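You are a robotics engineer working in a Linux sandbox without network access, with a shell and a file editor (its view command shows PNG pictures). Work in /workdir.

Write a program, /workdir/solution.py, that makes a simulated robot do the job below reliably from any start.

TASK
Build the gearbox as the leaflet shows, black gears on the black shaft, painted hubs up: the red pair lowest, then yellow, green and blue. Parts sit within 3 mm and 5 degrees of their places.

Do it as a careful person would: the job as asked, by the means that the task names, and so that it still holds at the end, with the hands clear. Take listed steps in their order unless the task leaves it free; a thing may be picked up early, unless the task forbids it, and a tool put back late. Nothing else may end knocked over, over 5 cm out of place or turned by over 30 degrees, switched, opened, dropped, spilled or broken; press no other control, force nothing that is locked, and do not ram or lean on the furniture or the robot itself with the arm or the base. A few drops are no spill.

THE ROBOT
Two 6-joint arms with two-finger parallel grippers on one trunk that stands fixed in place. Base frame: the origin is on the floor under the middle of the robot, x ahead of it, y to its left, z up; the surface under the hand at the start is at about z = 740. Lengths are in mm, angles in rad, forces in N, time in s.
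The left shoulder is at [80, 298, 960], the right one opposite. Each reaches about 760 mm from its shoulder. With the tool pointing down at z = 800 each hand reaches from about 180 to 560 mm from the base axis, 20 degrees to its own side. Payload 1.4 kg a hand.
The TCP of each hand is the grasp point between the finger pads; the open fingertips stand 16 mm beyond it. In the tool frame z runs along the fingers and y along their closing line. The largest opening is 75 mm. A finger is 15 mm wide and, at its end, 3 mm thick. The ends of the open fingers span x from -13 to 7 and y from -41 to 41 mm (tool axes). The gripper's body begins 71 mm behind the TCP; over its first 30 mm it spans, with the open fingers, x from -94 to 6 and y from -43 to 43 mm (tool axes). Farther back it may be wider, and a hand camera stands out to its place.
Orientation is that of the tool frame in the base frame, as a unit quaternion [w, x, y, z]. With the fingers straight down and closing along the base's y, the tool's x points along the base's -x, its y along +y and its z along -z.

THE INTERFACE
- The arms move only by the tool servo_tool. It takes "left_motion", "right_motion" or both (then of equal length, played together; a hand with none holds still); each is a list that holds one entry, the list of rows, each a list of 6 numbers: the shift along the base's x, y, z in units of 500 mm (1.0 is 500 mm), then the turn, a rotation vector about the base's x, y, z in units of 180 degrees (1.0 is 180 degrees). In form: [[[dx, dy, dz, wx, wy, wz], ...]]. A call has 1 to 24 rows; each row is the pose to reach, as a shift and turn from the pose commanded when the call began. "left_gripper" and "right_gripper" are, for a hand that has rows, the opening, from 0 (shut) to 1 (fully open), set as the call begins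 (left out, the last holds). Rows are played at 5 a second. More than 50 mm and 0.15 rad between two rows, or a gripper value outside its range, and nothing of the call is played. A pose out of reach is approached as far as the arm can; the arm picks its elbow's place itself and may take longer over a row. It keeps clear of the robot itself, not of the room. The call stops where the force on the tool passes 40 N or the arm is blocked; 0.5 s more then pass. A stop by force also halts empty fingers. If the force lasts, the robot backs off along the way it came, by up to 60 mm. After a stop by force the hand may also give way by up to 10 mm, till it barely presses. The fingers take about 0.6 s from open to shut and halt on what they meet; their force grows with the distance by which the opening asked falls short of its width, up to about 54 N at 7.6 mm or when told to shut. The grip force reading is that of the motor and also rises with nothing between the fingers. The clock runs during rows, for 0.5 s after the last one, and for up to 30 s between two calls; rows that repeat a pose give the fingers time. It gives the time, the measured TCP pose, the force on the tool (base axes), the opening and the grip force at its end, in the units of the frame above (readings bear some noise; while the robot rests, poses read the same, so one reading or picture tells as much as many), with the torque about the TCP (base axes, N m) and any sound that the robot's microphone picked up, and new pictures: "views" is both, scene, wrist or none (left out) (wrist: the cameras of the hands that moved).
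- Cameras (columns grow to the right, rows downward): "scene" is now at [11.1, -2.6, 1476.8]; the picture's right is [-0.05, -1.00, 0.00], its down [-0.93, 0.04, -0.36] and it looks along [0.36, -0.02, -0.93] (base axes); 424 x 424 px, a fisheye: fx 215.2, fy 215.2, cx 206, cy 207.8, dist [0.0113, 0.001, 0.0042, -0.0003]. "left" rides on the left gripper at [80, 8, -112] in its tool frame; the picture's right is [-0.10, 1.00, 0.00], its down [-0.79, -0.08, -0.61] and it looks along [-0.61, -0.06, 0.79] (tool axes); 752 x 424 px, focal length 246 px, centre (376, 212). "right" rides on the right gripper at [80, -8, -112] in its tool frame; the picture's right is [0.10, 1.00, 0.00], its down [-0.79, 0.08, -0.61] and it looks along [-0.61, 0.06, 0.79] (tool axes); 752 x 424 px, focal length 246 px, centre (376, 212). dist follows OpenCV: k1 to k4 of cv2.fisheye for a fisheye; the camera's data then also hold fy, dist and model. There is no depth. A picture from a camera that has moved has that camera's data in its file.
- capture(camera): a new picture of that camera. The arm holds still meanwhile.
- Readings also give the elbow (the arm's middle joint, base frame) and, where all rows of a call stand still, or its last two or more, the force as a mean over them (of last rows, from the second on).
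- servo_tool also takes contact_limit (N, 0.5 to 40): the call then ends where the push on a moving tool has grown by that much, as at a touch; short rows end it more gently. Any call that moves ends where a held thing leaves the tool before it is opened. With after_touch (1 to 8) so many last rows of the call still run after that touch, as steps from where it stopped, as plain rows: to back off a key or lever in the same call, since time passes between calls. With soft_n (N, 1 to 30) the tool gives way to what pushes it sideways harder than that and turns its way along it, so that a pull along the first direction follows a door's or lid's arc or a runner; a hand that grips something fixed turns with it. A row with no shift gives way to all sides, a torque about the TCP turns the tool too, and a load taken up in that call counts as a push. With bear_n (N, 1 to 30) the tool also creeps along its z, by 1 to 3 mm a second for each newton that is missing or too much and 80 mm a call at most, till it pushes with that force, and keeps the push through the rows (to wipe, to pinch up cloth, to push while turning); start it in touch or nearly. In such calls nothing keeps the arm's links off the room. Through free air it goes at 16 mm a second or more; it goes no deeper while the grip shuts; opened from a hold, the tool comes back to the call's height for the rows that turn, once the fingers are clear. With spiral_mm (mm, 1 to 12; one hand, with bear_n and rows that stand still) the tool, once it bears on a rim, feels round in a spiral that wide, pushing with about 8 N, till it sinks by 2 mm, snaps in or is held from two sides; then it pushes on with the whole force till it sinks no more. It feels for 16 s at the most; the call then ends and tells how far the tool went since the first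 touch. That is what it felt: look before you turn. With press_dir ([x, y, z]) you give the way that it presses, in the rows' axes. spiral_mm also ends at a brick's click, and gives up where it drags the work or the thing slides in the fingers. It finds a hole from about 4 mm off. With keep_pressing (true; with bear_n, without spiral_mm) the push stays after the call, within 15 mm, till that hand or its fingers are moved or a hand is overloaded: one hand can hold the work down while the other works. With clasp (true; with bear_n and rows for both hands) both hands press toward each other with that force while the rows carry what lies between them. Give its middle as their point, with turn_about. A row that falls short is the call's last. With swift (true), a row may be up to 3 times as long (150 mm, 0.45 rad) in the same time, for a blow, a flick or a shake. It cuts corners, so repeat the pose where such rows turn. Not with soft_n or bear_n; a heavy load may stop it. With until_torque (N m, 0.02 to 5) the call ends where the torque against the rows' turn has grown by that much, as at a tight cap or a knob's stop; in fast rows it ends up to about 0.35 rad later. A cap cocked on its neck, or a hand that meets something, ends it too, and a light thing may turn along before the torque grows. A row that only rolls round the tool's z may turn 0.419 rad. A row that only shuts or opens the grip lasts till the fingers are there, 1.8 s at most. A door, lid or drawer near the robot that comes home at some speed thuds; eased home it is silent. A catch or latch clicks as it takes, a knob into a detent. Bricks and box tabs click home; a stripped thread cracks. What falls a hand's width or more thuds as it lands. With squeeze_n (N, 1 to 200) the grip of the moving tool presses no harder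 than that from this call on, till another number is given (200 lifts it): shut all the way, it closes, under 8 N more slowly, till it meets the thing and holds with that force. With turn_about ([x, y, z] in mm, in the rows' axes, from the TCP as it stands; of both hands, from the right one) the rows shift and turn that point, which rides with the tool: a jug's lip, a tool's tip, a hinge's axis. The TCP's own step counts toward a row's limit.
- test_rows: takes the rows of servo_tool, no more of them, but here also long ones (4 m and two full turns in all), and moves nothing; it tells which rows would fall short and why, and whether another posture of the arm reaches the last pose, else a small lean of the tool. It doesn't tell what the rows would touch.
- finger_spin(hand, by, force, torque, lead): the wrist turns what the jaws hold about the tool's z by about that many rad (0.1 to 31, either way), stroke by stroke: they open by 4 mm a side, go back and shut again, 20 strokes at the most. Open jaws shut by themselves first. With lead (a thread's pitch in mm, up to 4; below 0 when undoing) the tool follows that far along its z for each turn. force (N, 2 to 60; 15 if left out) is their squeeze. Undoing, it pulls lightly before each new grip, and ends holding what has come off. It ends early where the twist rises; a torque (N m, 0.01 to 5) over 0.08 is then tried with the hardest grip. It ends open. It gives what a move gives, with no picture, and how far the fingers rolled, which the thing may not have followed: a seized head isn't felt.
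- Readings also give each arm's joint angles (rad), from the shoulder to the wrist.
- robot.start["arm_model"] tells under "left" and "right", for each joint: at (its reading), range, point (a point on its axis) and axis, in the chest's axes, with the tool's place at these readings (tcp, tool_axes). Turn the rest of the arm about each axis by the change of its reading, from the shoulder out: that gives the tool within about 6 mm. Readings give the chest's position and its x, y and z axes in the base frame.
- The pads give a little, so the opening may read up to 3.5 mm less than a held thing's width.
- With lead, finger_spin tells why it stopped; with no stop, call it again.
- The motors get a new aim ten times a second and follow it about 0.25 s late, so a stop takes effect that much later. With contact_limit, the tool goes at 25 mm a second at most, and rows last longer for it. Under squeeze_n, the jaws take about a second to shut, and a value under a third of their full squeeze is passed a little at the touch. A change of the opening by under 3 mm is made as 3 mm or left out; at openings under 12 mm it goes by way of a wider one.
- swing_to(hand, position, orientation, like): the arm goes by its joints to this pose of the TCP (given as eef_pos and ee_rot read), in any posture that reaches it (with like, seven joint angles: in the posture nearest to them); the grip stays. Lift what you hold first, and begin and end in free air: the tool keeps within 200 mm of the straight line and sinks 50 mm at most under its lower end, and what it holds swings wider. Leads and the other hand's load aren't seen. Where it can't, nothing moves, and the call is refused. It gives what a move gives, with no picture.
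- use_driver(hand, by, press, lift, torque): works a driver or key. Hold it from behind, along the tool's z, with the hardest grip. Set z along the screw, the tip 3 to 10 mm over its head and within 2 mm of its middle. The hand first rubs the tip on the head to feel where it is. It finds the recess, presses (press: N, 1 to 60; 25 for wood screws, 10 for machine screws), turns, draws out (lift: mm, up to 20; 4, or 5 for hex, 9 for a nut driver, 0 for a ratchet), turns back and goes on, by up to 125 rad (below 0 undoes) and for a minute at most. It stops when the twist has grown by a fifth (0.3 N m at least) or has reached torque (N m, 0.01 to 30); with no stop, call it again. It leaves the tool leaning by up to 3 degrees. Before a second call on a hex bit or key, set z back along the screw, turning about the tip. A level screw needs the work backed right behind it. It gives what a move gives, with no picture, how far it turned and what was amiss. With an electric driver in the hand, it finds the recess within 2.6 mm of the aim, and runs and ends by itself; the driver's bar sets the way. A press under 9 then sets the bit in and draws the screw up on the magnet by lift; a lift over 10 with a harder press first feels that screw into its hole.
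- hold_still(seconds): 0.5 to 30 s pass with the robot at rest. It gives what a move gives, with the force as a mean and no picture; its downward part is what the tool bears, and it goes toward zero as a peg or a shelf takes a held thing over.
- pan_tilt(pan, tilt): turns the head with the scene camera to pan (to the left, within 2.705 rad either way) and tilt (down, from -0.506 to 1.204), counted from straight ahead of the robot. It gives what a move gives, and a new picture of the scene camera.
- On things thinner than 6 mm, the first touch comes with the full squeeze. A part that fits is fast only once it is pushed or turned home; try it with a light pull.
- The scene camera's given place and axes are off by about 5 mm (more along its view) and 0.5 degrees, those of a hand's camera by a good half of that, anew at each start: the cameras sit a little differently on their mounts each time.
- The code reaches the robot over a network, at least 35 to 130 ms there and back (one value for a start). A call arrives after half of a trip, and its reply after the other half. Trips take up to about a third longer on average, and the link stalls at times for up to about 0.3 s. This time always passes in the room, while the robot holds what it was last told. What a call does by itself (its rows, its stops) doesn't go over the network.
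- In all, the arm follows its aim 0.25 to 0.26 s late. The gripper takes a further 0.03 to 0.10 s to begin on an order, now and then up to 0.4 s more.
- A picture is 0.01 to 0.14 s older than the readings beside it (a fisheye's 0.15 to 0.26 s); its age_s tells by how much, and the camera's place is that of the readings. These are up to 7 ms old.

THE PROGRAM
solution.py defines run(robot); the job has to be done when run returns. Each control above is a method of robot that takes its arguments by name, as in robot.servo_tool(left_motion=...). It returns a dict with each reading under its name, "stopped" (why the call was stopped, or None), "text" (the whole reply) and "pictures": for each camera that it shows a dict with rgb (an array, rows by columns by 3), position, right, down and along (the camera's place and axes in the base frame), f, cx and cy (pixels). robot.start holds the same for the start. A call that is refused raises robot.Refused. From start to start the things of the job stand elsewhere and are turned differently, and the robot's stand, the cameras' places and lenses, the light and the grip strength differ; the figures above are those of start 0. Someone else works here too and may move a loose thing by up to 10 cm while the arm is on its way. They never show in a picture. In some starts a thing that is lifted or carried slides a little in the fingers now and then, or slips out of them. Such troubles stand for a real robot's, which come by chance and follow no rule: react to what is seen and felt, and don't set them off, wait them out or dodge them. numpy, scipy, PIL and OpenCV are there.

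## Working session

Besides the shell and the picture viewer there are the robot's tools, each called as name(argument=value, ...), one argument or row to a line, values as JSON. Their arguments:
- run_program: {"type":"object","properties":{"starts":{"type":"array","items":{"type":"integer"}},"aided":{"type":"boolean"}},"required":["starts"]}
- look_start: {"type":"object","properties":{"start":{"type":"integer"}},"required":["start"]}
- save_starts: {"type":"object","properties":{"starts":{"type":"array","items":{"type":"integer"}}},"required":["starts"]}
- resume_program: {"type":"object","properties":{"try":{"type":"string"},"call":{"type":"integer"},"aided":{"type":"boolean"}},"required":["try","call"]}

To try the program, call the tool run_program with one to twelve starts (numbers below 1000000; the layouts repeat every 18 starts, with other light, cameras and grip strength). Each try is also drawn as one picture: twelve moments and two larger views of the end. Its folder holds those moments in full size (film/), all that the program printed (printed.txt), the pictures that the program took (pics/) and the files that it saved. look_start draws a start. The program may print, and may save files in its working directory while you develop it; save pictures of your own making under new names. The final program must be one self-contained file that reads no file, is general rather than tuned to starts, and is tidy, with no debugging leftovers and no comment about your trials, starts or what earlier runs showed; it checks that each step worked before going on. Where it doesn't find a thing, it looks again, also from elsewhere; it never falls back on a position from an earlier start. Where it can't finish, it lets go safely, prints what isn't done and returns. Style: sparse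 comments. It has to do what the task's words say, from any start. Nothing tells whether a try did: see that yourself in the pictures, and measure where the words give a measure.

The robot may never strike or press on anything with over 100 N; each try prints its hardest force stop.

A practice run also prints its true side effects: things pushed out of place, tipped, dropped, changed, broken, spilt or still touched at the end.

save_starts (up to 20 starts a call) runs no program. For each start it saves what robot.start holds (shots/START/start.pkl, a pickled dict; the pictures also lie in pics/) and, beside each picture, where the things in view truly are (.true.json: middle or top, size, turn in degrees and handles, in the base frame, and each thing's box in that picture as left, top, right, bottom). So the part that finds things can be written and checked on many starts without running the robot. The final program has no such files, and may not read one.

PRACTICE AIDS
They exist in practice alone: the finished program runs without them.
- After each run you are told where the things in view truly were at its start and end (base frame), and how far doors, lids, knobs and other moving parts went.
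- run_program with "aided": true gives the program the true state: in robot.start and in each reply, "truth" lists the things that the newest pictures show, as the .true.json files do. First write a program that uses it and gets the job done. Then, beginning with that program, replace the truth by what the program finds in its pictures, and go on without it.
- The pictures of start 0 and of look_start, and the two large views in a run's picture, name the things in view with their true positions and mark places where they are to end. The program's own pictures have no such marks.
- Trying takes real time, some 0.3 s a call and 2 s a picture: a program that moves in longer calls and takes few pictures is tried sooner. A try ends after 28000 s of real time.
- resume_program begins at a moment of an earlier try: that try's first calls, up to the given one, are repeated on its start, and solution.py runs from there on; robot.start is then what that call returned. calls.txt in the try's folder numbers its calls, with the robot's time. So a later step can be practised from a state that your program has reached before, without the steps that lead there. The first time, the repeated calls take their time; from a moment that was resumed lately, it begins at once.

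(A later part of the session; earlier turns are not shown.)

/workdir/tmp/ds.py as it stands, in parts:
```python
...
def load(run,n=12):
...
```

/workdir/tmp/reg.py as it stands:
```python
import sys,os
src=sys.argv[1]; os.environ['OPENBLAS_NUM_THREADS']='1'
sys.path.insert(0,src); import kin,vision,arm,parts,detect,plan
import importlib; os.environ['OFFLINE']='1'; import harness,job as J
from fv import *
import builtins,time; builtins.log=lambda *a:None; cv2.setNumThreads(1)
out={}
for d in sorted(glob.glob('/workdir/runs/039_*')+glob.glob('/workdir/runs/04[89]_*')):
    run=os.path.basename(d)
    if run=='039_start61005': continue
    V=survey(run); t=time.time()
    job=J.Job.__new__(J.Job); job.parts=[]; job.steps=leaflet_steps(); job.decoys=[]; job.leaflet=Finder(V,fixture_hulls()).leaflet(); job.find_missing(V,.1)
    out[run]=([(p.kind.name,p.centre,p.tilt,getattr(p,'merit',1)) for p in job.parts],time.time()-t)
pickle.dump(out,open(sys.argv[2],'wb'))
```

```bash
cd /workdir; cat dev/parts.py dev/plan.py
```

```text
import numpy as np
from kin import *
from vision import *

BORE, HUB = 7.6, 10.55
# The point of the finger pads that a part's axis passes through, in the tool frame, and the same for a shallow grasp.
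PAD, TIP = np.array([1.5, 0, 11.5]), np.array([1.5, 0, 14.0])
PAINTS = {'red': RED, 'yellow': YELLOW, 'green': GREEN, 'blue': BLUE}
OUTLINE = {'black': -LIGHT, 'steel': ANY, 'brass': BRASS}
STUFFS = [*OUTLINE, *PAINTS, 'bare steel', 'bare black']


def patch(stuff, start, end, weight=1.0, at=(0, 0)):
    """Samples (place, normal, stuff, area) of the band between two circles (radius, z); it faces right of that way."""
    (r0, z0), (r1, z1) = start, end
    length = np.hypot(r1 - r0, z1 - z0)
    area = np.pi * (r0 + r1) * length
    k = np.arange(int(8 + np.sqrt(area)))
    t, out = (k + 0.5) / len(k), about(UP, 2.39996 * k)[:, :, 0]
    r, z = r0 + (r1 - r0) * t, z0 + (z1 - z0) * t
    normal = (out * (z1 - z0) - UP * (r1 - r0)) / length
    return np.c_[out * r[:, None] + UP * z[:, None] + [*at, 0], normal, np.full(len(k), STUFFS.index(stuff)), weight * area * r / r.sum()]


class Round:
    """A kind of turned part: its sections (from, to, radius) along z, its surface, and where the fingers may take it."""
    spins = pose(np.zeros(3), about(UP, np.radians(np.arange(0, 360, 10))))

    def __init__(self, name, sections, stuff, grips, skin, rings=(), paint=None):
        self.name, self.sections, self.stuff, self.grips, self.rings, self.paint = name, sections, stuff, grips, rings, paint
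        self.skin = np.concatenate(skin)
        self.height, self.radius = sections[-1][1], max(r for _, _, r in sections)
        self.middle = UP * self.height / 2
        low, high, _ = max(sections, key=lambda s: s[2])
        self.halo = patch(stuff, (self.radius + 4.5, 0.8 * low + 0.2 * high), (self.radius + 4.5, 0.2 * low + 0.8 * high))
        self.long, self.tall = self.height > 2 * self.radius, self.height > 50
        self.tilts = (0, 90) if self.long else (0, 35, 90, 145, 180) if paint else (0, 35, 90)

    def solids(self):
        return [(UP * low, UP, r, high - low) for low, high, r in self.sections]

    def marks(self, eye):
        return [circle(UP * z, r, tint, 36) for z, r, tint in self.rings if (eye[2] - z) * (z - self.middle[2]) > 0]

    def rims(self, eye):
        """The edges that tell the part's height."""
        bodies = self.sections[:1] if self.paint else self.sections
        rims = [circle(UP * z, r - 0.6 * bool(self.paint), OUTLINE[self.stuff], int(4 * min(r, 12))) for *ends, r in bodies for z in ends]
        return np.concatenate(rims + self.marks(eye))

    def edges(self, eye):
        out = self.marks(eye)
        if self.paint is None:
            for low, high, r in self.sections:
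                out += [circle(UP * z, r, ANY, int(8 + 1.5 * r)) for z in (low, high)]
                if high - low > 8:
                    out.append(flanks(np.zeros(3), UP, r, low + 2, high - 2, eye, OUTLINE[self.stuff], int((high - low) / 2)))
        return np.concatenate(out or [np.zeros((0, 4, 3))])

    def grasps(self):
        """Tool poses in the part's frame, the widths there, and their costs."""
        turns = tool_rot(0, np.radians(np.arange(-180, 180, 5)))
        tips = np.max([turns[:, 2] @ (PAD - [x, 0, FINGER[0, 0]]) for x in FINGER[0, 1:3]], 0)
        shallow = (tips + 1.5, PAD) if self.height < 4 else (self.grips[-1], TIP)
        rows = [(pose(np.outer(z, UP) - turns @ pad, turns), 2 * self.radius, 0.02 * abs(z - self.middle[2]) + cost)
                for z, pad, cost in [*[(z, PAD, 0) for z in self.grips], (*shallow, 1.5)]]
        if self.height > 4 and not self.long:
            turns = about(UP, np.radians([-30, -15, 0, 15, 30]))[None] @ about(AHEAD, np.radians([[90], [-90]])) @ about(LEFT, np.pi / 2)
            turns = turns.reshape(-1, 3, 3)
            rows.append((pose(self.middle - turns @ (PAD + 2 * UP), turns), self.height, 0.5))
        return [np.concatenate(column) for column in zip(*[(t, np.full(len(t), w), np.full(len(t), c)) for t, w, c in rows])]


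class Plate:
    """The end plate, with its bar along y and its arm along x."""
    name, stuff, paint, height, radius, long, tall, tilts = 'end plate', 'steel', 'brass', 14.0, 87.0, False, False, (0, 8)
    middle, spins = UP * 5, np.eye(4)[None]
    holes = [(0, PILLAR_Y), (0, -PILLAR_Y), (BOSS_X, 0)]
    skin = np.concatenate([patch('brass', (14, 14), (BORE, 14), 2, (0, y)) for y in (-SEAT_Y, SEAT_Y)]
                          + [patch('steel', (12, 10), (5, 10), 1, at) for at in [*holes, (0, 50), (0, -50), (26, 0)]])
    halo = np.array([[x, y, 6, np.sign(x), 0, 0, STUFFS.index('steel'), 1] for x in (-19, 19) for y in (-70, -50, 50, 70)])

    def solids(self):
        discs = [(0, y, 13, 10) for y in np.r_[-74:-30:11, 41:75:11]] + [(x, 0, 12, 10) for x in (26, 38, 50)]
        discs += [(0, y, 20, 10) for y in (-21, -7, 7, 21)] + [(0, y, 14, 14) for y in (-21, 21)]
        return [(np.array([x, y, 0.0]), UP, r, h) for x, y, r, h in discs]

    def edges(self, eye):
        out = [circle([x, y, 10], 4.25, -LIGHT, 14) for x, y in self.holes] + [segment([-20, -19, 10], [-20, 19, 10], -AHEAD, ANY, 12)]
        for s in (1, -1):
            end = circle([0, s * PILLAR_Y, 10], 13, ANY, 28)
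            out += [circle([0, s * SEAT_Y, 13.4], 14, YELLOW, 32), circle([0, s * SEAT_Y, 13.4], BORE, -YELLOW, 20),
                    end[s * end[:, 2, 1] > 0], segment([23, s * 12, 10], [49, s * 12, 10], s * LEFT, ANY, 9)]
            out += [segment([x, s * 40, 10], [x, s * 73, 10], np.sign(x) * AHEAD, ANY, 11) for x in (13, -13)]
        return np.concatenate(out)

    rims = edges

    def grasps(self):
        """Only across its arm: on its round sides the plate swivels, and held by an end it droops."""
        rows = [(pose([31, 0, z] - r @ PAD, r), 24, 0.1 * z) for yaw in (0, np.pi) for z in (4.5, 7.7)
                for r in tool_rot(yaw, np.radians(np.arange(-30, 60, 5)))]
        return [np.array(column) for column in zip(*rows)]


def gear(stuff, paint, diameter):
    r, name = diameter / 2, f"{'black' if stuff == 'black' else 'silver'} gear with the {paint} hub"
    back = 'bare ' + stuff
    skin = [patch(back, (BORE + 0.5, 0), (HUB, 0), r / 4), patch(back, (HUB, 0), (r, 0)), patch(stuff, (r, 0), (r, 10)),
            patch(stuff, (r, 10), (HUB + 1, 10)), patch(paint, (HUB, 13), (BORE, 13), r / 4)]
    rings = [(13, HUB, PAINTS[paint]), (13, BORE, -PAINTS[paint]), (0, BORE, ANY)]
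    return Round(name, [(0, 10, r), (10, 13, HUB)], stuff, (5.5, 7.7), skin, rings, paint)


def rod(name, stuff, sections, grips):
    skin = [patch(stuff, *band) for low, high, r in sections if high - low > 8
            for band in (((0, low), (r, low)), ((r, low), (r, high)), ((r, high), (0, high)))]
    return Round(name, sections, stuff, grips, skin)


def shaft(name, stuff, length):
    return rod(name, stuff, [(0, 3.5, 4), (3.5, length - 3.5, 7.5), (length - 3.5, length, 4)], (length - 22, length - 12))


BEARING = Round('ball bearing', [(0, 11, 17.5)], 'steel', (7.7, 9, 10.3),
                [patch('red', (10.4, 0), (14.6, 0), 2), patch('steel', (17.5, 0), (17.5, 11)), patch('red', (14.6, 11), (10.4, 11), 2)],
                [(z, r, s * RED) for z in (0, 11) for r, s in ((14.6, 1), (10.4, -1))])
MAIN_SHAFT, OUTPUT_SHAFT = shaft('black shaft', 'black', 100), shaft('silver shaft', 'steel', 94)
BLACK_GEARS = [gear('black', paint, d) for paint, d in zip(PAINTS, (25, 31, 35, 40))]
SILVER_GEARS = [gear('steel', paint, d) for paint, d in zip(PAINTS, (58, 52, 47, 43))]
# The two gears with blue hubs are nearly of one size.
TWINS = {BLACK_GEARS[-1]: SILVER_GEARS[-1], SILVER_GEARS[-1]: BLACK_GEARS[-1]}
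WASHER = Round('thrust washer', [(0, 2, 13)], 'brass', (2.5, 4.5), [patch('brass', (BORE, 0), (13, 0)), patch('brass', (13, 2), (BORE, 2))],
               [(z, r, s * BRASS) for z in (0, 2) for r, s in ((13, 1), (BORE, -1))])
DRUM = rod('shift drum', 'steel', [(0, 1, 3), (1, 20, 3.75), (20, 73.5, 13.75), (73.5, 87.5, 3.75), (87.5, 90, 1.75)], (50, 62))
DOWEL = rod('dowel pin', 'steel', [(0, 2, 2), (2, 20, 4), (20, 22, 2)], (16.5, 18))
PLATE = Plate()


class Part:
    """A part at a pose that is known within `vague` mm. It is `studied` once it has been found in views of its own."""

    def __init__(self, kind, at, vague=2.5):
        self.kind, self.at, self.vague = kind, at, vague
        self.fitted = self.studied = self.doubted = False

    @property
    def centre(self):
        return self.at[:3, 3] + self.at[:3, :3] @ self.kind.middle

    @property
    def tilt(self):
        return np.degrees(np.arccos(np.clip(self.at[2, 2], -1, 1)))

    @property
    def level(self):
        return abs(self.at[2, 2]) > 0.999

    def solids(self, shrink=0.3):
        return [(self.at[:3, 3] + self.at[:3, :3] @ foot + shrink * self.at[:3, 2], self.at[:3, 2], r - shrink, h - 2 * shrink)
                for foot, _, r, h in self.kind.solids()]

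    def outline(self):
        """Points all over the part, in its own frame."""
        return np.concatenate([circle(foot + z * UP, r, ANY, int(6 + r))[:, 0] for foot, _, r, h in self.kind.solids()
                               for z in np.linspace(0, h, int(h / 8) + 2)])

    def posts(self):
        """The part as upright posts (x, y, radius, top)."""
        if abs(self.at[2, 2]) > 0.995:
            return np.array([[*foot[:2], r, max(foot[2], foot[2] + h * axis[2])] for foot, axis, r, h in self.solids(0)])
        x = carry(self.at, self.outline())
        return np.c_[x[:, :2], np.full(len(x), 1.5), x[:, 2]]


def aligned(at, like):
    """The pose of a turned part, spun about its axis to come nearest to another pose."""
    r = at[:3, :3].T @ like[:3, :3]
    return at @ pose(np.zeros(3), about(UP, np.arctan2(r[1, 0] - r[0, 1], r[0, 0] + r[1, 1])))


def moved_edges(e, m):
    out = e.copy()
    out[:, :3] = e[:, :3] @ m[:3, :3].T
    out[:, 0] += m[:3, 3]
    return out


def fit_part(part, views, spread, solids=(), reaches=(5, 3, 2, 1.5), held=False):
    """Refines a part's pose by its edges. spread is the prior covariance; returns the share of edges found."""
    start, middle = part.at, pose(part.kind.middle)
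    models = [(view, part.kind.edges(carry(inverse(start), view.eye[None])[0])) for view in views]
    models = [(view, e) for view, e in models if len(e)]

    def usable(view, e):
        seen = view.inside(e[:, 0]) if held else view.shows(e[:, 0])
        return seen & ~hidden(e[:, 0], view.eye, [*part.solids(), *solids])

    def state(x):
        part.at = nudged(start @ middle, x) @ inverse(middle)
        placed = [(view, moved_edges(e, part.at)) for view, e in models]
        return [(view, e, lambda view=view, e=e: usable(view, e)) for view, e in placed]

    return fit_edges(state, np.zeros(6), np.linalg.inv(spread), reaches)[2] if models else 0.0


def facing_edges(part, view, model, solids=()):
    e = moved_edges(model(carry(inverse(part.at), view.eye[None])[0]), part.at)
    return e[view.inside(e[:, 0]) & ~hidden(e[:, 0], view.eye, [*part.solids(), *solids])]


def clarity(part, views, solids):
    """How strongly, on average, the part's edges show."""
    found = [view.strength(e[view.shows(e[:, 0])]) for view in views for e in [facing_edges(part, view, part.kind.edges, solids)]]
    return np.concatenate(found).sum() / (sum(map(len, found)) + 3)


def hole_brightness(hole, views):
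    """How bright a pillar's hole is beside its rim: an empty one is dark."""
    rings = [[np.median(view.sample(view.img, view.project(circle(hole, r, ANY, 12)[:, 0]))) for r in (1.5, 7.5)]
             for view in views if view.shows(hole[None])[0]]
    return np.mean([inner / (outer + 1) for inner, outer in rings] or [1])


def slide_scores(part, view, slides, down, solids):
    """How well the part's rims show with the part moved down by each of these lengths."""
    e = facing_edges(part, view, part.kind.rims)
    uv, _, n = view.normals(e)
    weight = np.sum((view.project(e[:, 0] - down) - uv) * n, 1) ** 2
    e = np.concatenate([moved_edges(e, pose(down * s)) for s in slides])
    return np.where(hidden(e[:, 0], view.eye, solids), 0.3, view.strength(e)).reshape(len(slides), -1) @ weight / (weight.sum() + 1e-6)


def doubt(mm, degrees):
    """A pose covariance from spreads along and about the board's axes."""
    return np.diag(np.r_[np.broadcast_to(mm, 3), np.radians(np.broadcast_to(degrees, 3))] ** 2)
import numpy as np
from kin import *
from vision import *
from parts import *
from detect import *

SAFE_HEIGHT = 128.0


def box_points(low, high, step):
    """Points on the faces of a box."""
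    grid = np.stack(np.meshgrid(*[np.linspace(a, b, int((b - a) / step) + 2) for a, b in zip(low, high)]), -1).reshape(-1, 3)
    return grid[np.any((grid == low) | (grid == high), 1)]


def hand_points(opening):
    """Points on the hand in the tool frame."""
    finger = []
    for z in (15.5, 13, 9, 4, -1, -6, -12, -19, -27, -36, -46, -55):
        back, front, thick = (np.interp(-z, -FINGER[:, 0], FINGER[:, k]) for k in (1, 2, 3))
        finger += [[x, opening / 2 + y, z] for x in np.linspace(back, front, int((front - back) / 11) + 2) for y in (0, thick)]
    motor = [[-44 + 30 * np.cos(t), 30 * np.sin(t), z] for t in np.arange(10) * np.pi / 5 for z in (-115, -135, -155, -180, -205)]
    stalk = [[x, y, -115 - 0.15 * x] for x in range(-10, 70, 14) for y in (-12, 12)]
    return np.concatenate([finger, np.multiply(finger, [1, -1, 1]), box_points([-94, -48, -100], [10, 48, -57], 16),
                           motor, stalk, box_points([72, -24, -138], [100, 24, -106], 14)])


def fixture_posts():
    rim = np.array([[x, s * y] for s in (1, -1) for x, y in RIM[::s]])
    wall = np.concatenate([np.linspace(a, b, int(np.linalg.norm(b - a) / 6) + 1, endpoint=False) for a, b in zip(rim, rim[1:])])
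    return np.array([[*foot[:2], r + 0.4, h + 0.4] for foot, _, r, h in fixture_solids()]
                    + [[0, s * SEAT_Y, 23.4, SEAT_TOP] for s in (1, -1)] + [[x, y, 3, RIM_TOP] for x, y in wall]
                    + [[x, y, 4, 6] for x in range(-82, -35, 11) for y in RAILS_Y])


def gap(side, above):
    return np.where((side > 0) & (above > 0), np.hypot(side, above), np.maximum(side, above))


def ground_gap(x, leaflet):
    """Distance of points from the table, the board, the housing's base and the leaflet."""
    out = x[..., 2] - TABLE
    for near, far, half, top in ((*BOARD, 0), BASE):
        side = np.maximum(np.maximum(near - x[..., 0], x[..., 0] - far), np.abs(x[..., 1]) - half)
        out = np.minimum(out, gap(side, x[..., 2] - top))
    x = carry(inverse(leaflet).astype(x.dtype), x)
    return np.minimum(out, gap(np.abs(x[..., 1]) - 220, 0.5 * x[..., 2] - 0.87 * x[..., 0] - 4))


def crowding(hands, opening, posts, leaflet):
    """A cost for each hand pose: zero with room all round, infinite where the hand would touch."""
    points = hand_points(opening)
    lever = np.linalg.norm(points * [1, 0, 1] - PAD, axis=1)
    x = carry(hands, points).astype(np.float32)
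    ratio = (ground_gap(x, leaflet) / (1 + 0.08 * lever)).min(1)
    low, high = x.min((0, 1)) - 25, x.max((0, 1)) + 25
    posts = posts[np.all((posts[:, :2] + posts[:, 2:3] > low[:2]) & (posts[:, :2] - posts[:, 2:3] < high[:2]), 1)].astype(np.float32)
    for i in np.flatnonzero(ratio > 0.3):
        near = x[i, :, 2] < posts[:, 3].max(initial=-99) + 20
        if near.any():
            p = x[i, near, None]
            side = np.hypot(p[..., 0] - posts[:, 0], p[..., 1] - posts[:, 1]) - posts[:, 2]
            need = (1 + 0.08 * lever[near])[:, None]
            ratio[i] = min(ratio[i], (gap(side / (need + 3), (p[..., 2] - posts[:, 3]) / need)).min())
    return np.where(ratio > 0.3, 12 * np.maximum(1 - ratio, 0) ** 2, np.inf)


def strain(arm, hands):
    """A cost for each hand pose: small in easy postures, infinite out of reach."""
    q, room = arm.joints(hands), arm.room(hands)
    awkward = 0.25 * (q[..., 4] - np.pi / 2) ** 2 + 0.08 * q[..., 5] ** 2 + 0.6 * (1 + hands[..., 2, 2])
    return np.where(room > 0, awkward + 150 * np.maximum(0.16 - room, 0) ** 2, np.inf)


def open_to(width):
    return np.minimum(width + 13, 75.0)


def best_hands(arm, places, extra, tools, openings, around, rise=25):
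    """For each grasp the cheapest hand pose, and its cost, with the part at one of these places (each with an extra cost)."""
    hands = places[None] @ tools[:, None]
    cost = np.where((hands[..., 2, 2] < -0.4) & (np.abs(hands[..., 2, 1]) < 0.7), extra + 2 * hands[..., 2, 1] ** 2, np.inf)
    for height in (0, rise):
        ok = np.isfinite(cost)
        if ok.any():
            cost[ok] += strain(arm, shifted(hands[ok], UP * height)) / 2
    best, chosen, grasp = np.full(len(tools), np.inf), hands[:, 0].copy(), np.arange(len(tools))
    for k in np.argsort(cost, 1).T:
        todo = cost[grasp, k] < best - 0.03
        for opening in np.unique(openings[todo]):
            g = np.flatnonzero(todo & (openings == opening))
            total = cost[g, k[g]] + crowding(hands[g, k[g]], opening, *around)
            g, total = g[total < best[g]], total[total < best[g]]
            best[g], chosen[g] = total, hands[g, k[g]]
    return best, chosen


def free_spots(board, posts, discs):
    """Free places on the board for a footprint of discs (x, y, radius): between the arms and ahead of each."""
    grid = np.stack(np.meshgrid(np.arange(BOARD[0], BOARD[1], 6), np.arange(-BOARD[2], BOARD[2], 6)), -1).reshape(-1, 2)
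    x = grid[:, None] + discs[:, :2]
    inside = (np.minimum(x - [BOARD[0], -BOARD[2]], [BOARD[1], BOARD[2]] - x).min(-1) - discs[:, 2]).min(1) > 11
    grid, x = grid[inside], x[inside]
    room = np.linalg.norm(x - np.clip(x, [BASE[0], -BASE[2]], [BASE[1], BASE[2]]), axis=-1)
    for post in posts:
        room = np.minimum(room, np.hypot(x[..., 0] - post[0], x[..., 1] - post[1]) - post[2])
    room = (room - discs[:, 2]).min(1)
    tight = 8 * np.maximum(40 - room, 0) + 1e4 * (room < 8)
    ideals = carry(inverse(board), np.array([[400.0, y, 0] for y in (0, 260, -260)]))
    return [grid[np.argmin(np.linalg.norm(grid - ideal[:2], axis=1) + tight)] for ideal in ideals]


def stations(kind, board, posts, level_only):
    """Ways to set a part down for a new grasp: its poses at rest, and slanting ones from which it falls that way."""
    turns, out = np.radians(np.arange(0, 360, 15.0)), []
    if kind is PLATE:
        for turn in about(UP, turns[::2]):
            discs = np.array([[*(turn @ foot)[:2], r] for foot, _, r, _ in kind.solids()[::2]])
            out += [(pose([[*spot, 0]], turn),) * 2 for spot in free_spots(board, posts, discs)[:2]]
        return out
    for spot in free_spots(board, posts, np.array([[0, 0, max(kind.radius, kind.height / 2)]])):
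        def poses(headings, tilts):
            return resting(kind, np.array([[*spot, h + half, np.radians(-t if half else t)] for h in headings for t in tilts for half in (0, np.pi)]))

        out.append((poses(turns[:12], [0]), poses(turns, [1] if kind.long else [10, 20, 30])))
        if not level_only:
            out += [(poses([h], [90]), poses([h], [78, 102])) for h in turns[::3]]
    return out


def falls(places):
    """The cost of letting a part go at a slant."""
    return 2 * np.abs(np.sin(2 * np.arccos(np.clip(places[:, 2, 2], -1, 1))))


class Move:
    """An arm takes a part at the pose start with this grasp and brings it to end: its own place, or one on the way that it rests at."""

    def __init__(self, arm, tool, width, start, end, rest):
        self.arm, self.tool, self.width, self.start, self.end, self.rest = arm, tool, width, start, end, rest


def plan_move(arms, part, step, around, shake):
    """The first move of the cheapest way to the part's place, or None. shake(n) varies the costs of the grasps."""
    kind = part.kind
    tools, widths, own = kind.grasps()
    own = own + shake(len(tools))

    def table(places, extra=0.0, wanted=None, openings=open_to(widths), rise=25):
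        cost, hands = np.full((len(arms), len(tools)), np.inf), np.zeros((len(arms), len(tools), 4, 4))
        for k, arm in enumerate(arms):
            g = np.arange(len(tools)) if wanted is None else np.flatnonzero(wanted[k])
            if len(g):
                cost[k, g], hands[k, g] = best_hands(arm, places, extra, tools[g], openings[g], around, rise)
        return cost, hands

    def into_place(wanted):
        cost, hands = table(*step.places(), wanted, widths + 6, step.depth + 10)
        return cost + 2 * own, hands

    def set_down(rest, slanting):
        take, hands = table(rest)
        drop, others = table(slanting, falls(slanting), ~np.isfinite(take))
        return take, np.minimum(take, drop) + own + 2.5, np.where(np.isfinite(take)[..., None, None], hands, others)

    pick, grips = table(part.at @ kind.spins)
    ways = [(*into_place(np.isfinite(pick) & (kind.long or part.tilt < 8)), None)]
    if (pick + ways[0][0]).min() > 4.5:
        options = stations(kind, arms[0].board, around[0], part.tilt < 60)
        takes, puts, ends = zip(*[set_down(*option) for option in options])
        ready = [take if kind.long or rest[0, 2, 2] > 0.9 else take + np.inf for take, (rest, _) in zip(takes, options)]
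        to_go = np.min(ready + into_place(np.isfinite(ready).any(0))[0], (1, 2))
        for _ in range(2):
            to_go = np.minimum(to_go, np.min(takes + np.min(puts + to_go[:, None, None], 0), (1, 2)))
        ways += [(put + more, hands, rest[0]) for put, more, hands, (rest, _) in zip(puts, to_go, ends, options)]
    cost, hands, rest = min(ways, key=lambda way: (pick + way[0]).min())
    k, g = np.unravel_index((pick + cost).argmin(), cost.shape)
    log('plan', arms[k].name, 'cost', (pick + cost)[k, g], 'pick', pick[k, g], 'pitch', np.degrees(np.arctan2(tools[g, 0, 2], -tools[g, 2, 2])), 'width', widths[g], 'own', own[g], 'via', None if rest is None else rest[:3, 2:].T.ravel())  # DBG
    if np.isfinite((pick + cost)[k, g]):
        return Move(arms[k], tools[g], widths[g], grips[k, g] @ inverse(tools[g]), hands[k, g] @ inverse(tools[g]), rest)
    return None
```

```bash
cd /workdir; for i in $(seq 1 56); do if pgrep -f reg.py >/dev/null; then sleep 10; else break; fi; done; ls -la tmp/reg*; cat tmp/reg_old.txt tmp/reg_new.txt | tail
```

```text
-rw-r--r-- 1 agent agent 785 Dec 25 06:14 tmp/reg.py
-rw-r--r-- 1 agent agent   0 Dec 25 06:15 tmp/reg_new.txt
-rw-r--r-- 1 agent agent   0 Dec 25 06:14 tmp/reg_old.txt
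```

```bash
cd /workdir; cat dev/vision.py | sed -n 1,200p
```

```text
import cv2
import numpy as np
from kin import *

# The board frame: origin on the board midway between the bearing seats, x away from the robot, z up.
TABLE = -14.0
BOARD = (-180.0, 150.0, 420.0)
BASE = (-66.0, 93.0, 102.0, 9.2)
SEAT_Y, SEAT_FLOOR, SEAT_TOP = 21.0, 23.5, 30.0
PILLAR_Y, PILLAR_TOP = 74.0, 89.8
BOSS_X, BOSS_TOP = 49.8, 34.2
RIM_TOP = 33.4
RIM = [(-51.5, 0), (-51.5, 40), (-48, 54), (-36, 72), (-20, 82), (0, 86), (20, 82), (37, 70), (55, 47), (72, 24), (81, 8)]
HOLDER_X, HOLDER_Y, HOLDER_TOP, PEG_Y, RAILS_Y = 105.0, 150.0, 21.0, 225.0, (321.0, 352.0)

LIGHT = np.array([1, 1, 1]) / 3
BLUE = np.array([-0.6, 0, 0.6])
RED = np.array([0.7, -0.7, 0])
YELLOW = np.array([0.35, 0.35, -0.7])
GREEN = np.array([-0.5, 1, -0.5])
BRASS = np.array([0.28, 0.28, -0.77])
ANY = np.zeros(3)


def across(axis):
    """Two unit vectors at right angles to the axis and to each other."""
    a = unit(np.cross([0, 1, 0] if abs(axis[1]) < 0.8 else [1, 0, 0], axis))
    return a, np.cross(axis, a)


def edges(x, tangent, outward, tint):
    """Edge samples: place, tangent, outward direction, and the colour that is stronger on the inner side."""
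    return np.stack(np.broadcast_arrays(x, tangent, outward, tint), 1).astype(float)


def segment(a, b, outward, tint, n):
    a, b = np.array(a, float), np.array(b, float)
    return edges(a + (b - a) * np.linspace(0, 1, n)[:, None], unit(b - a), outward, tint)


def circle(centre, radius, tint, n=32, axis=UP):
    a, b = across(axis)
    t = np.arange(n)[:, None] * 2 * np.pi / n
    out = a * np.cos(t) + b * np.sin(t)
    return edges(centre + radius * out, np.cross(axis, out), out, tint)


def flanks(foot, axis, radius, low, high, eye, tint, n):
    """The two outlines of a cylinder as seen from the eye."""
    to = eye - foot
    to = to - axis * (to @ axis)
    c = min(radius / np.linalg.norm(to), 0.9)
    outs = [unit(to) * c + s * np.cross(axis, unit(to)) * np.sqrt(1 - c * c) for s in (1, -1)]
    return np.concatenate([segment(foot + radius * o + low * axis, foot + radius * o + high * axis, o, tint, n) for o in outs])


def hidden(x, eye, solids):
    """Which points lie behind one of the cylinders (foot, axis, radius, height)."""
    out = np.zeros(len(x), bool)
    ray = eye - x
    length = np.linalg.norm(ray, axis=1)
    ray = ray / length[:, None]
    for foot, axis, radius, height in solids:
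        d = x - foot
        dz, rz = d @ axis, ray @ axis + 1e-9
        a, b, c = 1 - rz * rz + 1e-9, np.sum(d * ray, 1) - dz * rz, np.sum(d * d, 1) - dz * dz - radius ** 2
        root = np.sqrt(np.maximum(b * b - a * c, 0))
        t0, t1 = -dz / rz, (height - dz) / rz
        near = np.maximum(np.maximum((-b - root) / a, np.minimum(t0, t1)), 1.0)
        out |= np.minimum(np.minimum((-b + root) / a, np.maximum(t0, t1)), length) > near + 0.3
    return out


def finger_edges(width):
    lines = [([-7.0, -0.24, 13], [-37.6, 1.1, -22], [-1, -1, 0], 14), ([6.1, 2.6, 14], [6.5, 5.4, -3], [0, 1, 0], 8),
             ([6.5, 5.5, -8], [7.3, 16.7, -38], [0, 1, 0], 12)]
    one = np.concatenate([segment(a, b, out, -LIGHT, n) for a, b, out, n in lines])
    one[:, 0, 1] += width / 2
    other = one.copy()
    other[:, :3, 1] *= -1
    return np.concatenate([one, other])


# Slices of a finger along the tool's z: z, back edge, front edge, thickness.
FINGER = np.array([[15.5, -4, 6.3, 2.6], [-6, -23.5, 6.6, 5.5], [-38, -53, 7.3, 17], [-47, -68, 7.3, 22], [-55, -94, 7.3, 23],
                   [-71, -94, 7.3, 23]])


def hand_hulls(width):
    hulls = []
    for s in (1, -1):
        for a, b in zip(FINGER, FINGER[1:]):
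            hulls.append([[x, s * (width / 2 + y), z] for z, back, front, thick in (a, b) for x in (back, front) for y in (0, thick)])
    hulls.append([[x, y, z] for x in (-94, 10) for y in (-48, 48) for z in (-57, -100)])
    return np.array(hulls, float)


def camera_pose(pic):
    return pose(pic['position'], Rot.from_matrix(np.array([pic['right'], pic['down'], pic['along']]).T).as_matrix())


class View:
    """A picture and the pose of its camera in the board frame."""

    def __init__(self, pic, camera):
        self.img = pic['rgb'].astype(np.float32)
        self.f, self.mid, self.dist = pic['f'], np.array([pic['cx'], pic['cy']]) - 0.5, pic.get('dist')
        self.blind, self.maps = np.zeros(self.img.shape[:2], np.uint8), None
        self.place(camera)

    def place(self, camera):
        self.eye, self.axes = camera[:3, 3], camera[:3, :3]

    def project(self, x):
        p = (x - self.eye) @ self.axes
        if self.dist is None:
            return np.clip(p[..., :2] / np.maximum(p[..., 2:], 5) * self.f + self.mid, -9e3, 9e3)
        r = np.linalg.norm(p[..., :2], axis=-1, keepdims=True) + 1e-9
        t = np.arctan2(r, p[..., 2:])
        return p[..., :2] / r * t * np.polyval([*self.dist[::-1], 1], t * t) * self.f + self.mid

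    def rays(self, uv):
        d = (uv - self.mid) / self.f
        return np.concatenate([d, np.ones_like(d[..., :1])], -1) @ self.axes.T

    def sample(self, img, uv):
        flat = np.asarray(uv, np.float32).reshape(-1, 2)
        n = len(flat)
        flat = np.concatenate([flat, np.zeros((1024 - n % 1024, 2), np.float32)]).reshape(-1, 1024, 2)
        got = cv2.remap(img, flat, None, cv2.INTER_LINEAR)
        return got.reshape(-1, *img.shape[2:])[:n].reshape(*np.shape(uv)[:-1], *img.shape[2:])

    def inside(self, x, margin=3):
        uv = self.project(x)
        return np.all((uv > margin) & (uv < np.array(self.blind.shape[::-1]) - 1 - margin), -1)

    def shows(self, x):
        return self.inside(x) & (self.sample(self.blind, self.project(x)) == 0)

    def outline(self, hulls, grow=0):
        """The pixels that convex bodies, each given by its points, cover."""
        mask = np.zeros_like(self.blind)
        for hull in hulls:
            if len(hull) and ((hull - self.eye) @ self.axes[:, 2]).max() > 10:
                cv2.fillConvexPoly(mask, cv2.convexHull(np.rint(self.project(hull)).astype(np.int32)), 255)
        return cv2.dilate(mask, cv2.getStructuringElement(cv2.MORPH_ELLIPSE, (2 * grow + 1,) * 2))

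    def normals(self, e):
        uv = self.project(e[:, 0])
        t = self.project(e[:, 0] + 0.1 * e[:, 1]) - uv
        t /= np.linalg.norm(t, axis=1, keepdims=True) + 1e-12
        n = t[:, ::-1] * [1, -1]
        return uv, t, n * np.sign(np.sum(n * (self.project(e[:, 0] + 0.1 * e[:, 2]) - uv), 1, keepdims=True))

    @staticmethod
    def contrast(step, tint):
        """How well colour steps (inner less outer side) agree with the edges' tints."""
        return np.where(tint.any(-1), np.sum(step * tint, -1), np.linalg.norm(step, axis=-1) / 1.7)

    def profiles(self, e, s):
        """The colours at offsets s (pixels) across each edge sample."""
        uv, t, n = self.normals(e)
        line = uv[:, None] + s[:, None] * n[:, None]
        return sum(self.sample(self.img, line + k * t[:, None]) for k in (-1, 0, 1)) / 3, uv, n

    def strength(self, e):
        """Up to 1, how strong an edge the picture has at each sample."""
        profile = self.profiles(e, np.arange(-1.25, 1.3, 0.5))[0]
        inner, outer = profile[:, :-3], profile[:, 3:]
        return np.tanh(4 * self.contrast(inner - outer, e[:, None, 3]) / (np.minimum(inner, outer).mean(-1) + 25)).max(1)

    def match(self, e, reach):
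        """For each sample the nearest fitting edge in the picture: found, pixel, normal."""
        s = np.arange(-reach - 1, reach + 1.01, 0.5)
        profile, uv, n = self.profiles(e, s)
        g = self.contrast(profile[:, :-2] - profile[:, 2:], e[:, None, 3])
        s, mid = s[2:-2], g[:, 1:-1]
        peak = (mid >= g[:, :-2]) & (mid >= g[:, 2:]) & (mid > 3.5)
        k = np.argmax(peak * np.sqrt(np.abs(mid)) * np.exp(-0.5 * (s / reach) ** 2), 1)
        i = np.arange(len(e))
        a, b, c = g[i, k], g[i, k + 1], g[i, k + 2]
        found = peak[i, k]
        return found, uv + (found * (s[k] + 0.25 * (a - c) / np.minimum(a - 2 * b + c, -1e-6)))[:, None] * n, n


def fit_edges(state, x, prior, reaches):
    """Fits parameters x with prior information matrix `prior` about zero.

    state(x) sets the model up and gives (view, edge samples, usable) triples.
    Returns x, the pictures' information matrix and the share of samples that lie on an edge.
    """
    x = np.array(x, float)
    info, share = np.zeros((len(x), len(x))), 0.0
    for reach in reaches:
        found, total = [], 0
        for view, e, usable in state(x):
            usable = usable()
            ok, uv, n = view.match(e, reach)
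            found.append((ok & usable, uv, n))
            total += usable.sum()
```

```bash
cd /workdir; for b in $(ls runs | grep start | cut -c1-3 | sort -u | tail -16); do n=$(ls -d runs/${b}_start* | wc -l); echo "== $b ($n)"; grep -H "Not fitted" runs/${b}_start*/printed.txt 2>/dev/null | cut -c1-150; done
```

```text
== 027 (10)
== 028 (12)
runs/028_start67/printed.txt:Not fitted (no dowel pin is in sight): dowel pin, end plate
runs/028_start70/printed.txt:Not fitted (no thrust washer is in sight): thrust washer, shift drum, dowel pin, dowel pin, end plate
== 029 (12)
runs/029_start67/printed.txt:Not fitted (no black shaft is in sight): black shaft, silver shaft, black gear with the red hub, silver gear with the red
runs/029_start68/printed.txt:Not fitted (the silver gear with the red hub is not where it was seen): silver gear with the red hub, black gear with the
== 030 (1)
runs/030_start68/printed.txt:Not fitted (the silver shaft did not go in): black gear with the red hub, silver gear with the red hub, black gear with t
== 031 (1)
runs/031_start68/printed.txt:Not fitted (None): black gear with the red hub, silver gear with the red hub, black gear with the yellow hub, silver gear
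== 032 (1)
runs/032_start67/printed.txt:Not fitted (the black shaft has slid in the fingers): silver shaft, black gear with the red hub, silver gear with the red
== 033 (8)
runs/033_start19/printed.txt:Not fitted (no silver shaft is in sight): silver shaft, thrust washer, thrust washer, dowel pin, dowel pin
runs/033_start20/printed.txt:Not fitted (no thrust washer can be taken): thrust washer, dowel pin, dowel pin
runs/033_start21/printed.txt:Not fitted (no thrust washer can be taken): thrust washer, dowel pin, dowel pin
runs/033_start22/printed.txt:Not fitted (the thrust washer is not where it was seen): thrust washer, dowel pin, dowel pin
runs/033_start23/printed.txt:Not fitted (no black shaft is in sight): black shaft, silver shaft, thrust washer, thrust washer, dowel pin, dowel pin
runs/033_start24/printed.txt:Not fitted (no silver shaft is in sight): silver shaft, thrust washer, thrust washer, dowel pin, dowel pin
runs/033_start26/printed.txt:Not fitted (no silver shaft is in sight): silver shaft, thrust washer, thrust washer, dowel pin, dowel pin
runs/033_start27/printed.txt:Not fitted (no black shaft is in sight): black shaft, silver shaft, thrust washer, thrust washer, dowel pin, dowel pin
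== 034 (8)
runs/034_start19/printed.txt:Not fitted (no thrust washer is in sight): thrust washer, dowel pin, dowel pin
runs/034_start24/printed.txt:Not fitted (no thrust washer is in sight): thrust washer, dowel pin, dowel pin
== 035 (12)
== 036 (12)
== 037 (12)
runs/037_start256014/printed.txt:Not fitted (no shift drum is in sight): shift drum, dowel pin, dowel pin, end plate
== 038 (2)
== 039 (12)
runs/039_start61005/printed.txt:Not fitted (the board is not in sight): ball bearing, ball bearing, black shaft, silver shaft, black gear with the red
== 048 (12)
== 049 (12)
runs/049_start616441/printed.txt:Not fitted (the silver gear with the green hub is not where it was seen): silver gear with the green hub, black gear 
== 050 (12)
```

```bash
cd /workdir; for i in $(seq 1 56); do if pgrep -f "python3 reg.py" >/dev/null; then sleep 10; else break; fi; done; ls -la tmp/reg*; cat tmp/reg_old.txt tmp/reg_new.txt | tail
```

```text
-rw-r--r-- 1 agent agent   785 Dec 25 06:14 tmp/reg.py
-rw-r--r-- 1 agent agent 59717 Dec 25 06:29 tmp/reg_new.pkl
-rw-r--r-- 1 agent agent     0 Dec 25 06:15 tmp/reg_new.txt
-rw-r--r-- 1 agent agent 59717 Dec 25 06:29 tmp/reg_old.pkl
-rw-r--r-- 1 agent agent     0 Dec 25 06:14 tmp/reg_old.txt
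```

```bash
cd /workdir/tmp; cat > cmpreg.py <<'E'
import pickle,numpy as np
a=pickle.load(open('reg_old.pkl','rb')); b=pickle.load(open('reg_new.pkl','rb'))
print(len(a),len(b),np.mean([v[1] for v in a.values()]),np.mean([v[1] for v in b.values()]))
for r in a:
    A,B=a[r][0],b[r][0]
    if len(A)!=len(B): print(r,'count',len(A),len(B))
    for n,c,t,m in A:
        d=[(np.linalg.norm(c-c2),t2,m2,c2) for n2,c2,t2,m2 in B if n2==n]
        if not d: print(r,n,'lost'); continue
        d=min(d,key=lambda x:x[0])
        if d[0]>2 or abs(d[1]-t)>10 and abs(d[1]+t-180)>10: print(r,n,c.round(),round(t),round(m,2),'->',d[3].round(),round(d[1]),round(d[2],2))
E
python3 cmpreg.py
```

```text
35 35 20.127144064222062 22.16655330657959
048_start5115 black gear with the red hub [-215.  239.   -1.] 90 0.34 -> [-213.  239.   -1.] 90 0.32
048_start5115 dowel pin [ 154. -282.   -3.] 0 0.39 -> [ 152. -281.   -3.] 0 0.35
048_start61005 black gear with the red hub [-215.  240.   -1.] 90 0.36 -> [-215.  238.   -1.] 90 0.36
049_start17320 silver gear with the blue hub [ 164. -360.    1.] 24 0.25 -> [ 165. -359.    4.] 38 0.35
```

```bash
cd /workdir/tmp; python3 dr.py; cat collect.py | tail -60; cat fv.py | head -60
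```

```text
5001.0 ball bearing [-19. -15.  36.] 0 eye shift 3.3
5001.1 black green hub [22. -9. 36.] 14 eye shift 4.0
5001.2 thrust washer [37. 28. 14.] 0 eye shift 4.0
5002.0 ball bearing [ 26. -55.  28.] 42 eye shift 4.0
5002.1 dowel pin [-35.  48.  18.] 90 eye shift 3.3
5002.2 black red hub [-36. -31.  24.] 26 eye shift 3.6
5003.0 black shaft [181. -81.  -8.] 90 eye shift 4.6
5003.1 thrust washer [-32.  46.  14.] 180 eye shift 3.8
5003.2 silver blue hub [  3. -12.  40.] 0 eye shift 3.8
5004.0 black green hub [-26.  47.  26.] 147 eye shift 2.9
5004.1 silver blue hub [-76. -11.  12.] 20 eye shift 3.2
5004.2 black blue hub [42. 35. 28.] 140 eye shift 3.0
5006.0 thrust washer [-22. -58.  14.] 0 eye shift 4.0
5006.1 thrust washer [ 35. -36.  14.] 180 eye shift 2.6
5006.2 dowel pin [-43. -29.  18.] 90 eye shift 2.4
5007.0 silver yellow hub [  1. -43.  56.] 128 eye shift 4.5
5007.1 dowel pin [-18. -22.  56.] 0 eye shift 3.8
5007.2 shift drum [168.   0.  -0.] 90 eye shift 3.9
5008.0 thrust washer [-31. -48.  14.] 0 eye shift 4.8
5008.1 dowel pin [ 2. 59. 18.] 90 eye shift 3.4
5008.2 dowel pin [-11. -65.  18.] 90 eye shift 3.5
5009.0 silver blue hub [-34.  49.  34.] 137 eye shift 4.0
5009.1 thrust washer [ 17. -56.  14.] 0 eye shift 4.2
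5009.2 dowel pin [-84.  -3.   4.] 90 eye shift 4.1
5011.0 silver blue hub [-67. -16.  22.] 63 eye shift 3.7
5011.1 shift drum [  36. -106.   24.] 116 eye shift 4.4
5011.2 dowel pin [-25. -54.  18.] 90 eye shift 2.9
5012.0 black blue hub [ -1. -20. 106.] 18 eye shift 3.5
5012.1 dowel pin [ 23. -61.  18.] 90 eye shift 4.2
5012.2 thrust washer [ 29. -53.  18.] 20 eye shift 4.0
5013.0 silver blue hub [ 6.  2. 90.] 118 eye shift 2.8
5013.1 shift drum [-38.  -2.  60.] 40 eye shift 3.3
5013.2 dowel pin [37. 45. 18.] 90 eye shift 2.9
import sys,traceback,os,glob
os.environ['OPENBLAS_NUM_THREADS']='1'
sys.path.insert(0,'/workdir/dev')
from harness import *
from job import *
cv2.setNumThreads(1)
def small(v):
    v=copy.copy(v); v.img=v.img.astype(np.uint8); v.maps=None; return v
class Test(Job):
    def fit(s,step,end):
        if step in s.todo:
            arm=s.holder; part=s.held
            s.rise(arm); goal=s.aloft(arm,shifted(end,UP*(step.at[2,3]+step.depth-end[2,3]+22+s.slack()))@inverse(s.in_hand))
            at=(goal@s.in_hand)[:3,3]
            while True:
                spot=np.r_[s.rnd.uniform(-42,60),s.rnd.uniform(-65,65),at[2]]
                if np.linalg.norm(spot-at)<70 and spot[0]+abs(spot[1])<90: break
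            s.swing(arm,s.aloft(arm,shifted(goal,spot-at)))
            log('INJECT drop at',s.held_pose()[:3,3]); arm.grip(arm.width+4,3); arm.grip(0,6); s.held=None; s.parts.remove(part)
            views=[]; T={}
            for a,r in s.refs:
                s.swing(a,r.hand,views='wrist',opening=FULL_OPENING); views.append(s.look(a))
                for t in a.reply.get('truth') or []: T[(t['name'],tuple(t['centre']))]=t
            s.data.append(dict(kind=part.kind.name,views=[small(v) for v in views],truth=list(T.values()),calls=STATE['calls'],parts=[(p.kind.name,p.at,p.fitted) for p in s.parts]))
            pickle.dump(dict(refs=[small(r) for _,r in s.refs],drops=s.data,origin=STATE['origin'],leaflet=s.leaflet,arms=[{k:v for k,v in a.__dict__.items() if k not in('robot','reply')} for a in s.arms]),open('drops.pkl','wb'))
            step.part=part
            if step is s.todo[-1]: raise SystemError
            return
        return Job.fit(s,step,end)
def run(robot):
    job=Test(Recorder(robot)); job.rnd=np.random.default_rng(int(abs(robot.start['left_eef_pos'][1])*10)); job.data=[]
    job.take_stock()
    job.refs=[(a,job.look_at2(a,t)) for a in job.arms for t in (-.8,0,.8)]
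    k=int(job.rnd.integers(1,14)); rest=[s for s in job.steps[k+1:17]]
    job.todo=[job.steps[k]]+[rest[i] for i in job.rnd.choice(len(rest),2,replace=False)]
    every=job.steps
    class Few(list):
        def __iter__(s): return iter(every if sys._getframe(1).f_code.co_name not in('build','finish') else every[:k]+job.todo)
    job.steps=Few(every)
    try: job.build()
    except SystemError: pass
    except Exception: traceback.print_exc(file=sys.stdout); log(traceback.format_exc())
    dump(job)
def look_at2(s,arm,turn):
    s.swing(arm,s.view_pose(arm,[0,0,30],turn*arm.side,210),views='wrist',opening=FULL_OPENING); return s.look(arm)
Test.look_at2=look_at2
# views of a run of the single file, from its pictures alone
from ds import *
import json,re
HY=[60,-90,10,60,10,-40,60,-40,60,-40,-140,-40,-90,-90,10,10,-40,60]
def layout(run): return int(run.split('start')[1])%18
def origin(run): return np.array([569 if layout(run)==4 else 519,HY[layout(run)],754.])
MOUNT={}
def mount(side):
    if side not in MOUNT:
        s=pickle.load(open(sorted(glob.glob('/workdir/shots/*/start.pkl'))[0],'rb')); MOUNT[side]=inverse(read_pose(s,side))@camera_pose(s['pictures'][side])
    return MOUNT[side]
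def pics(run): return sorted((f for f in glob.glob(f'/workdir/runs/{run}/pics/*.png') if 'scene' not in f and '/000_' not in f),key=lambda f:int(os.path.basename(f).split('_')[0]))
def load_view(run,f,width=75,solids=None,like=None):
    j=json.load(open(f[:-3]+'json')); j['rgb']=cv2.imread(f)[...,::-1]; side=f.split('_')[-1][:-4]
    v=View(j,mount(side)); v.blind=v.outline(hand_hulls(width),5); g=shifted(camera_pose(j),-origin(run)); v.place(g if like is None else like)
    v.surprise,_,v.share=locate_camera(v,doubt(10,4) if like is None else doubt(1,.2),solids or fixture_solids()); v.n=int(os.path.basename(f).split('_')[0]); v.side=side
    v.hand=pose(v.eye,v.axes)@inverse(mount(side))
    return v
def survey(run):
    c=f'/workdir/tmp/cache/{run}.pkl'; os.makedirs('/workdir/tmp/cache',exist_ok=True); F=pics(run)[:12]
    P=pickle.load(open(c,'rb')) if os.path.exists(c) else [None]*12
    V=[load_view(run,f,like=p) for f,p in zip(F,P)]
    pickle.dump([pose(v.eye,v.axes) for v in V],open(c,'wb')); return V
if __name__=='__main__':
    import time; t=time.time(); V=survey(sys.argv[1]); print([round(v.share,2) for v in V],time.time()-t)
    job=Job.__new__(Job); job.parts=[]; job.steps=leaflet_steps(); job.decoys=[]; job.leaflet=Finder(V,fixture_hulls()).leaflet(); job.find_missing(V,.1); print(time.time()-t)
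```

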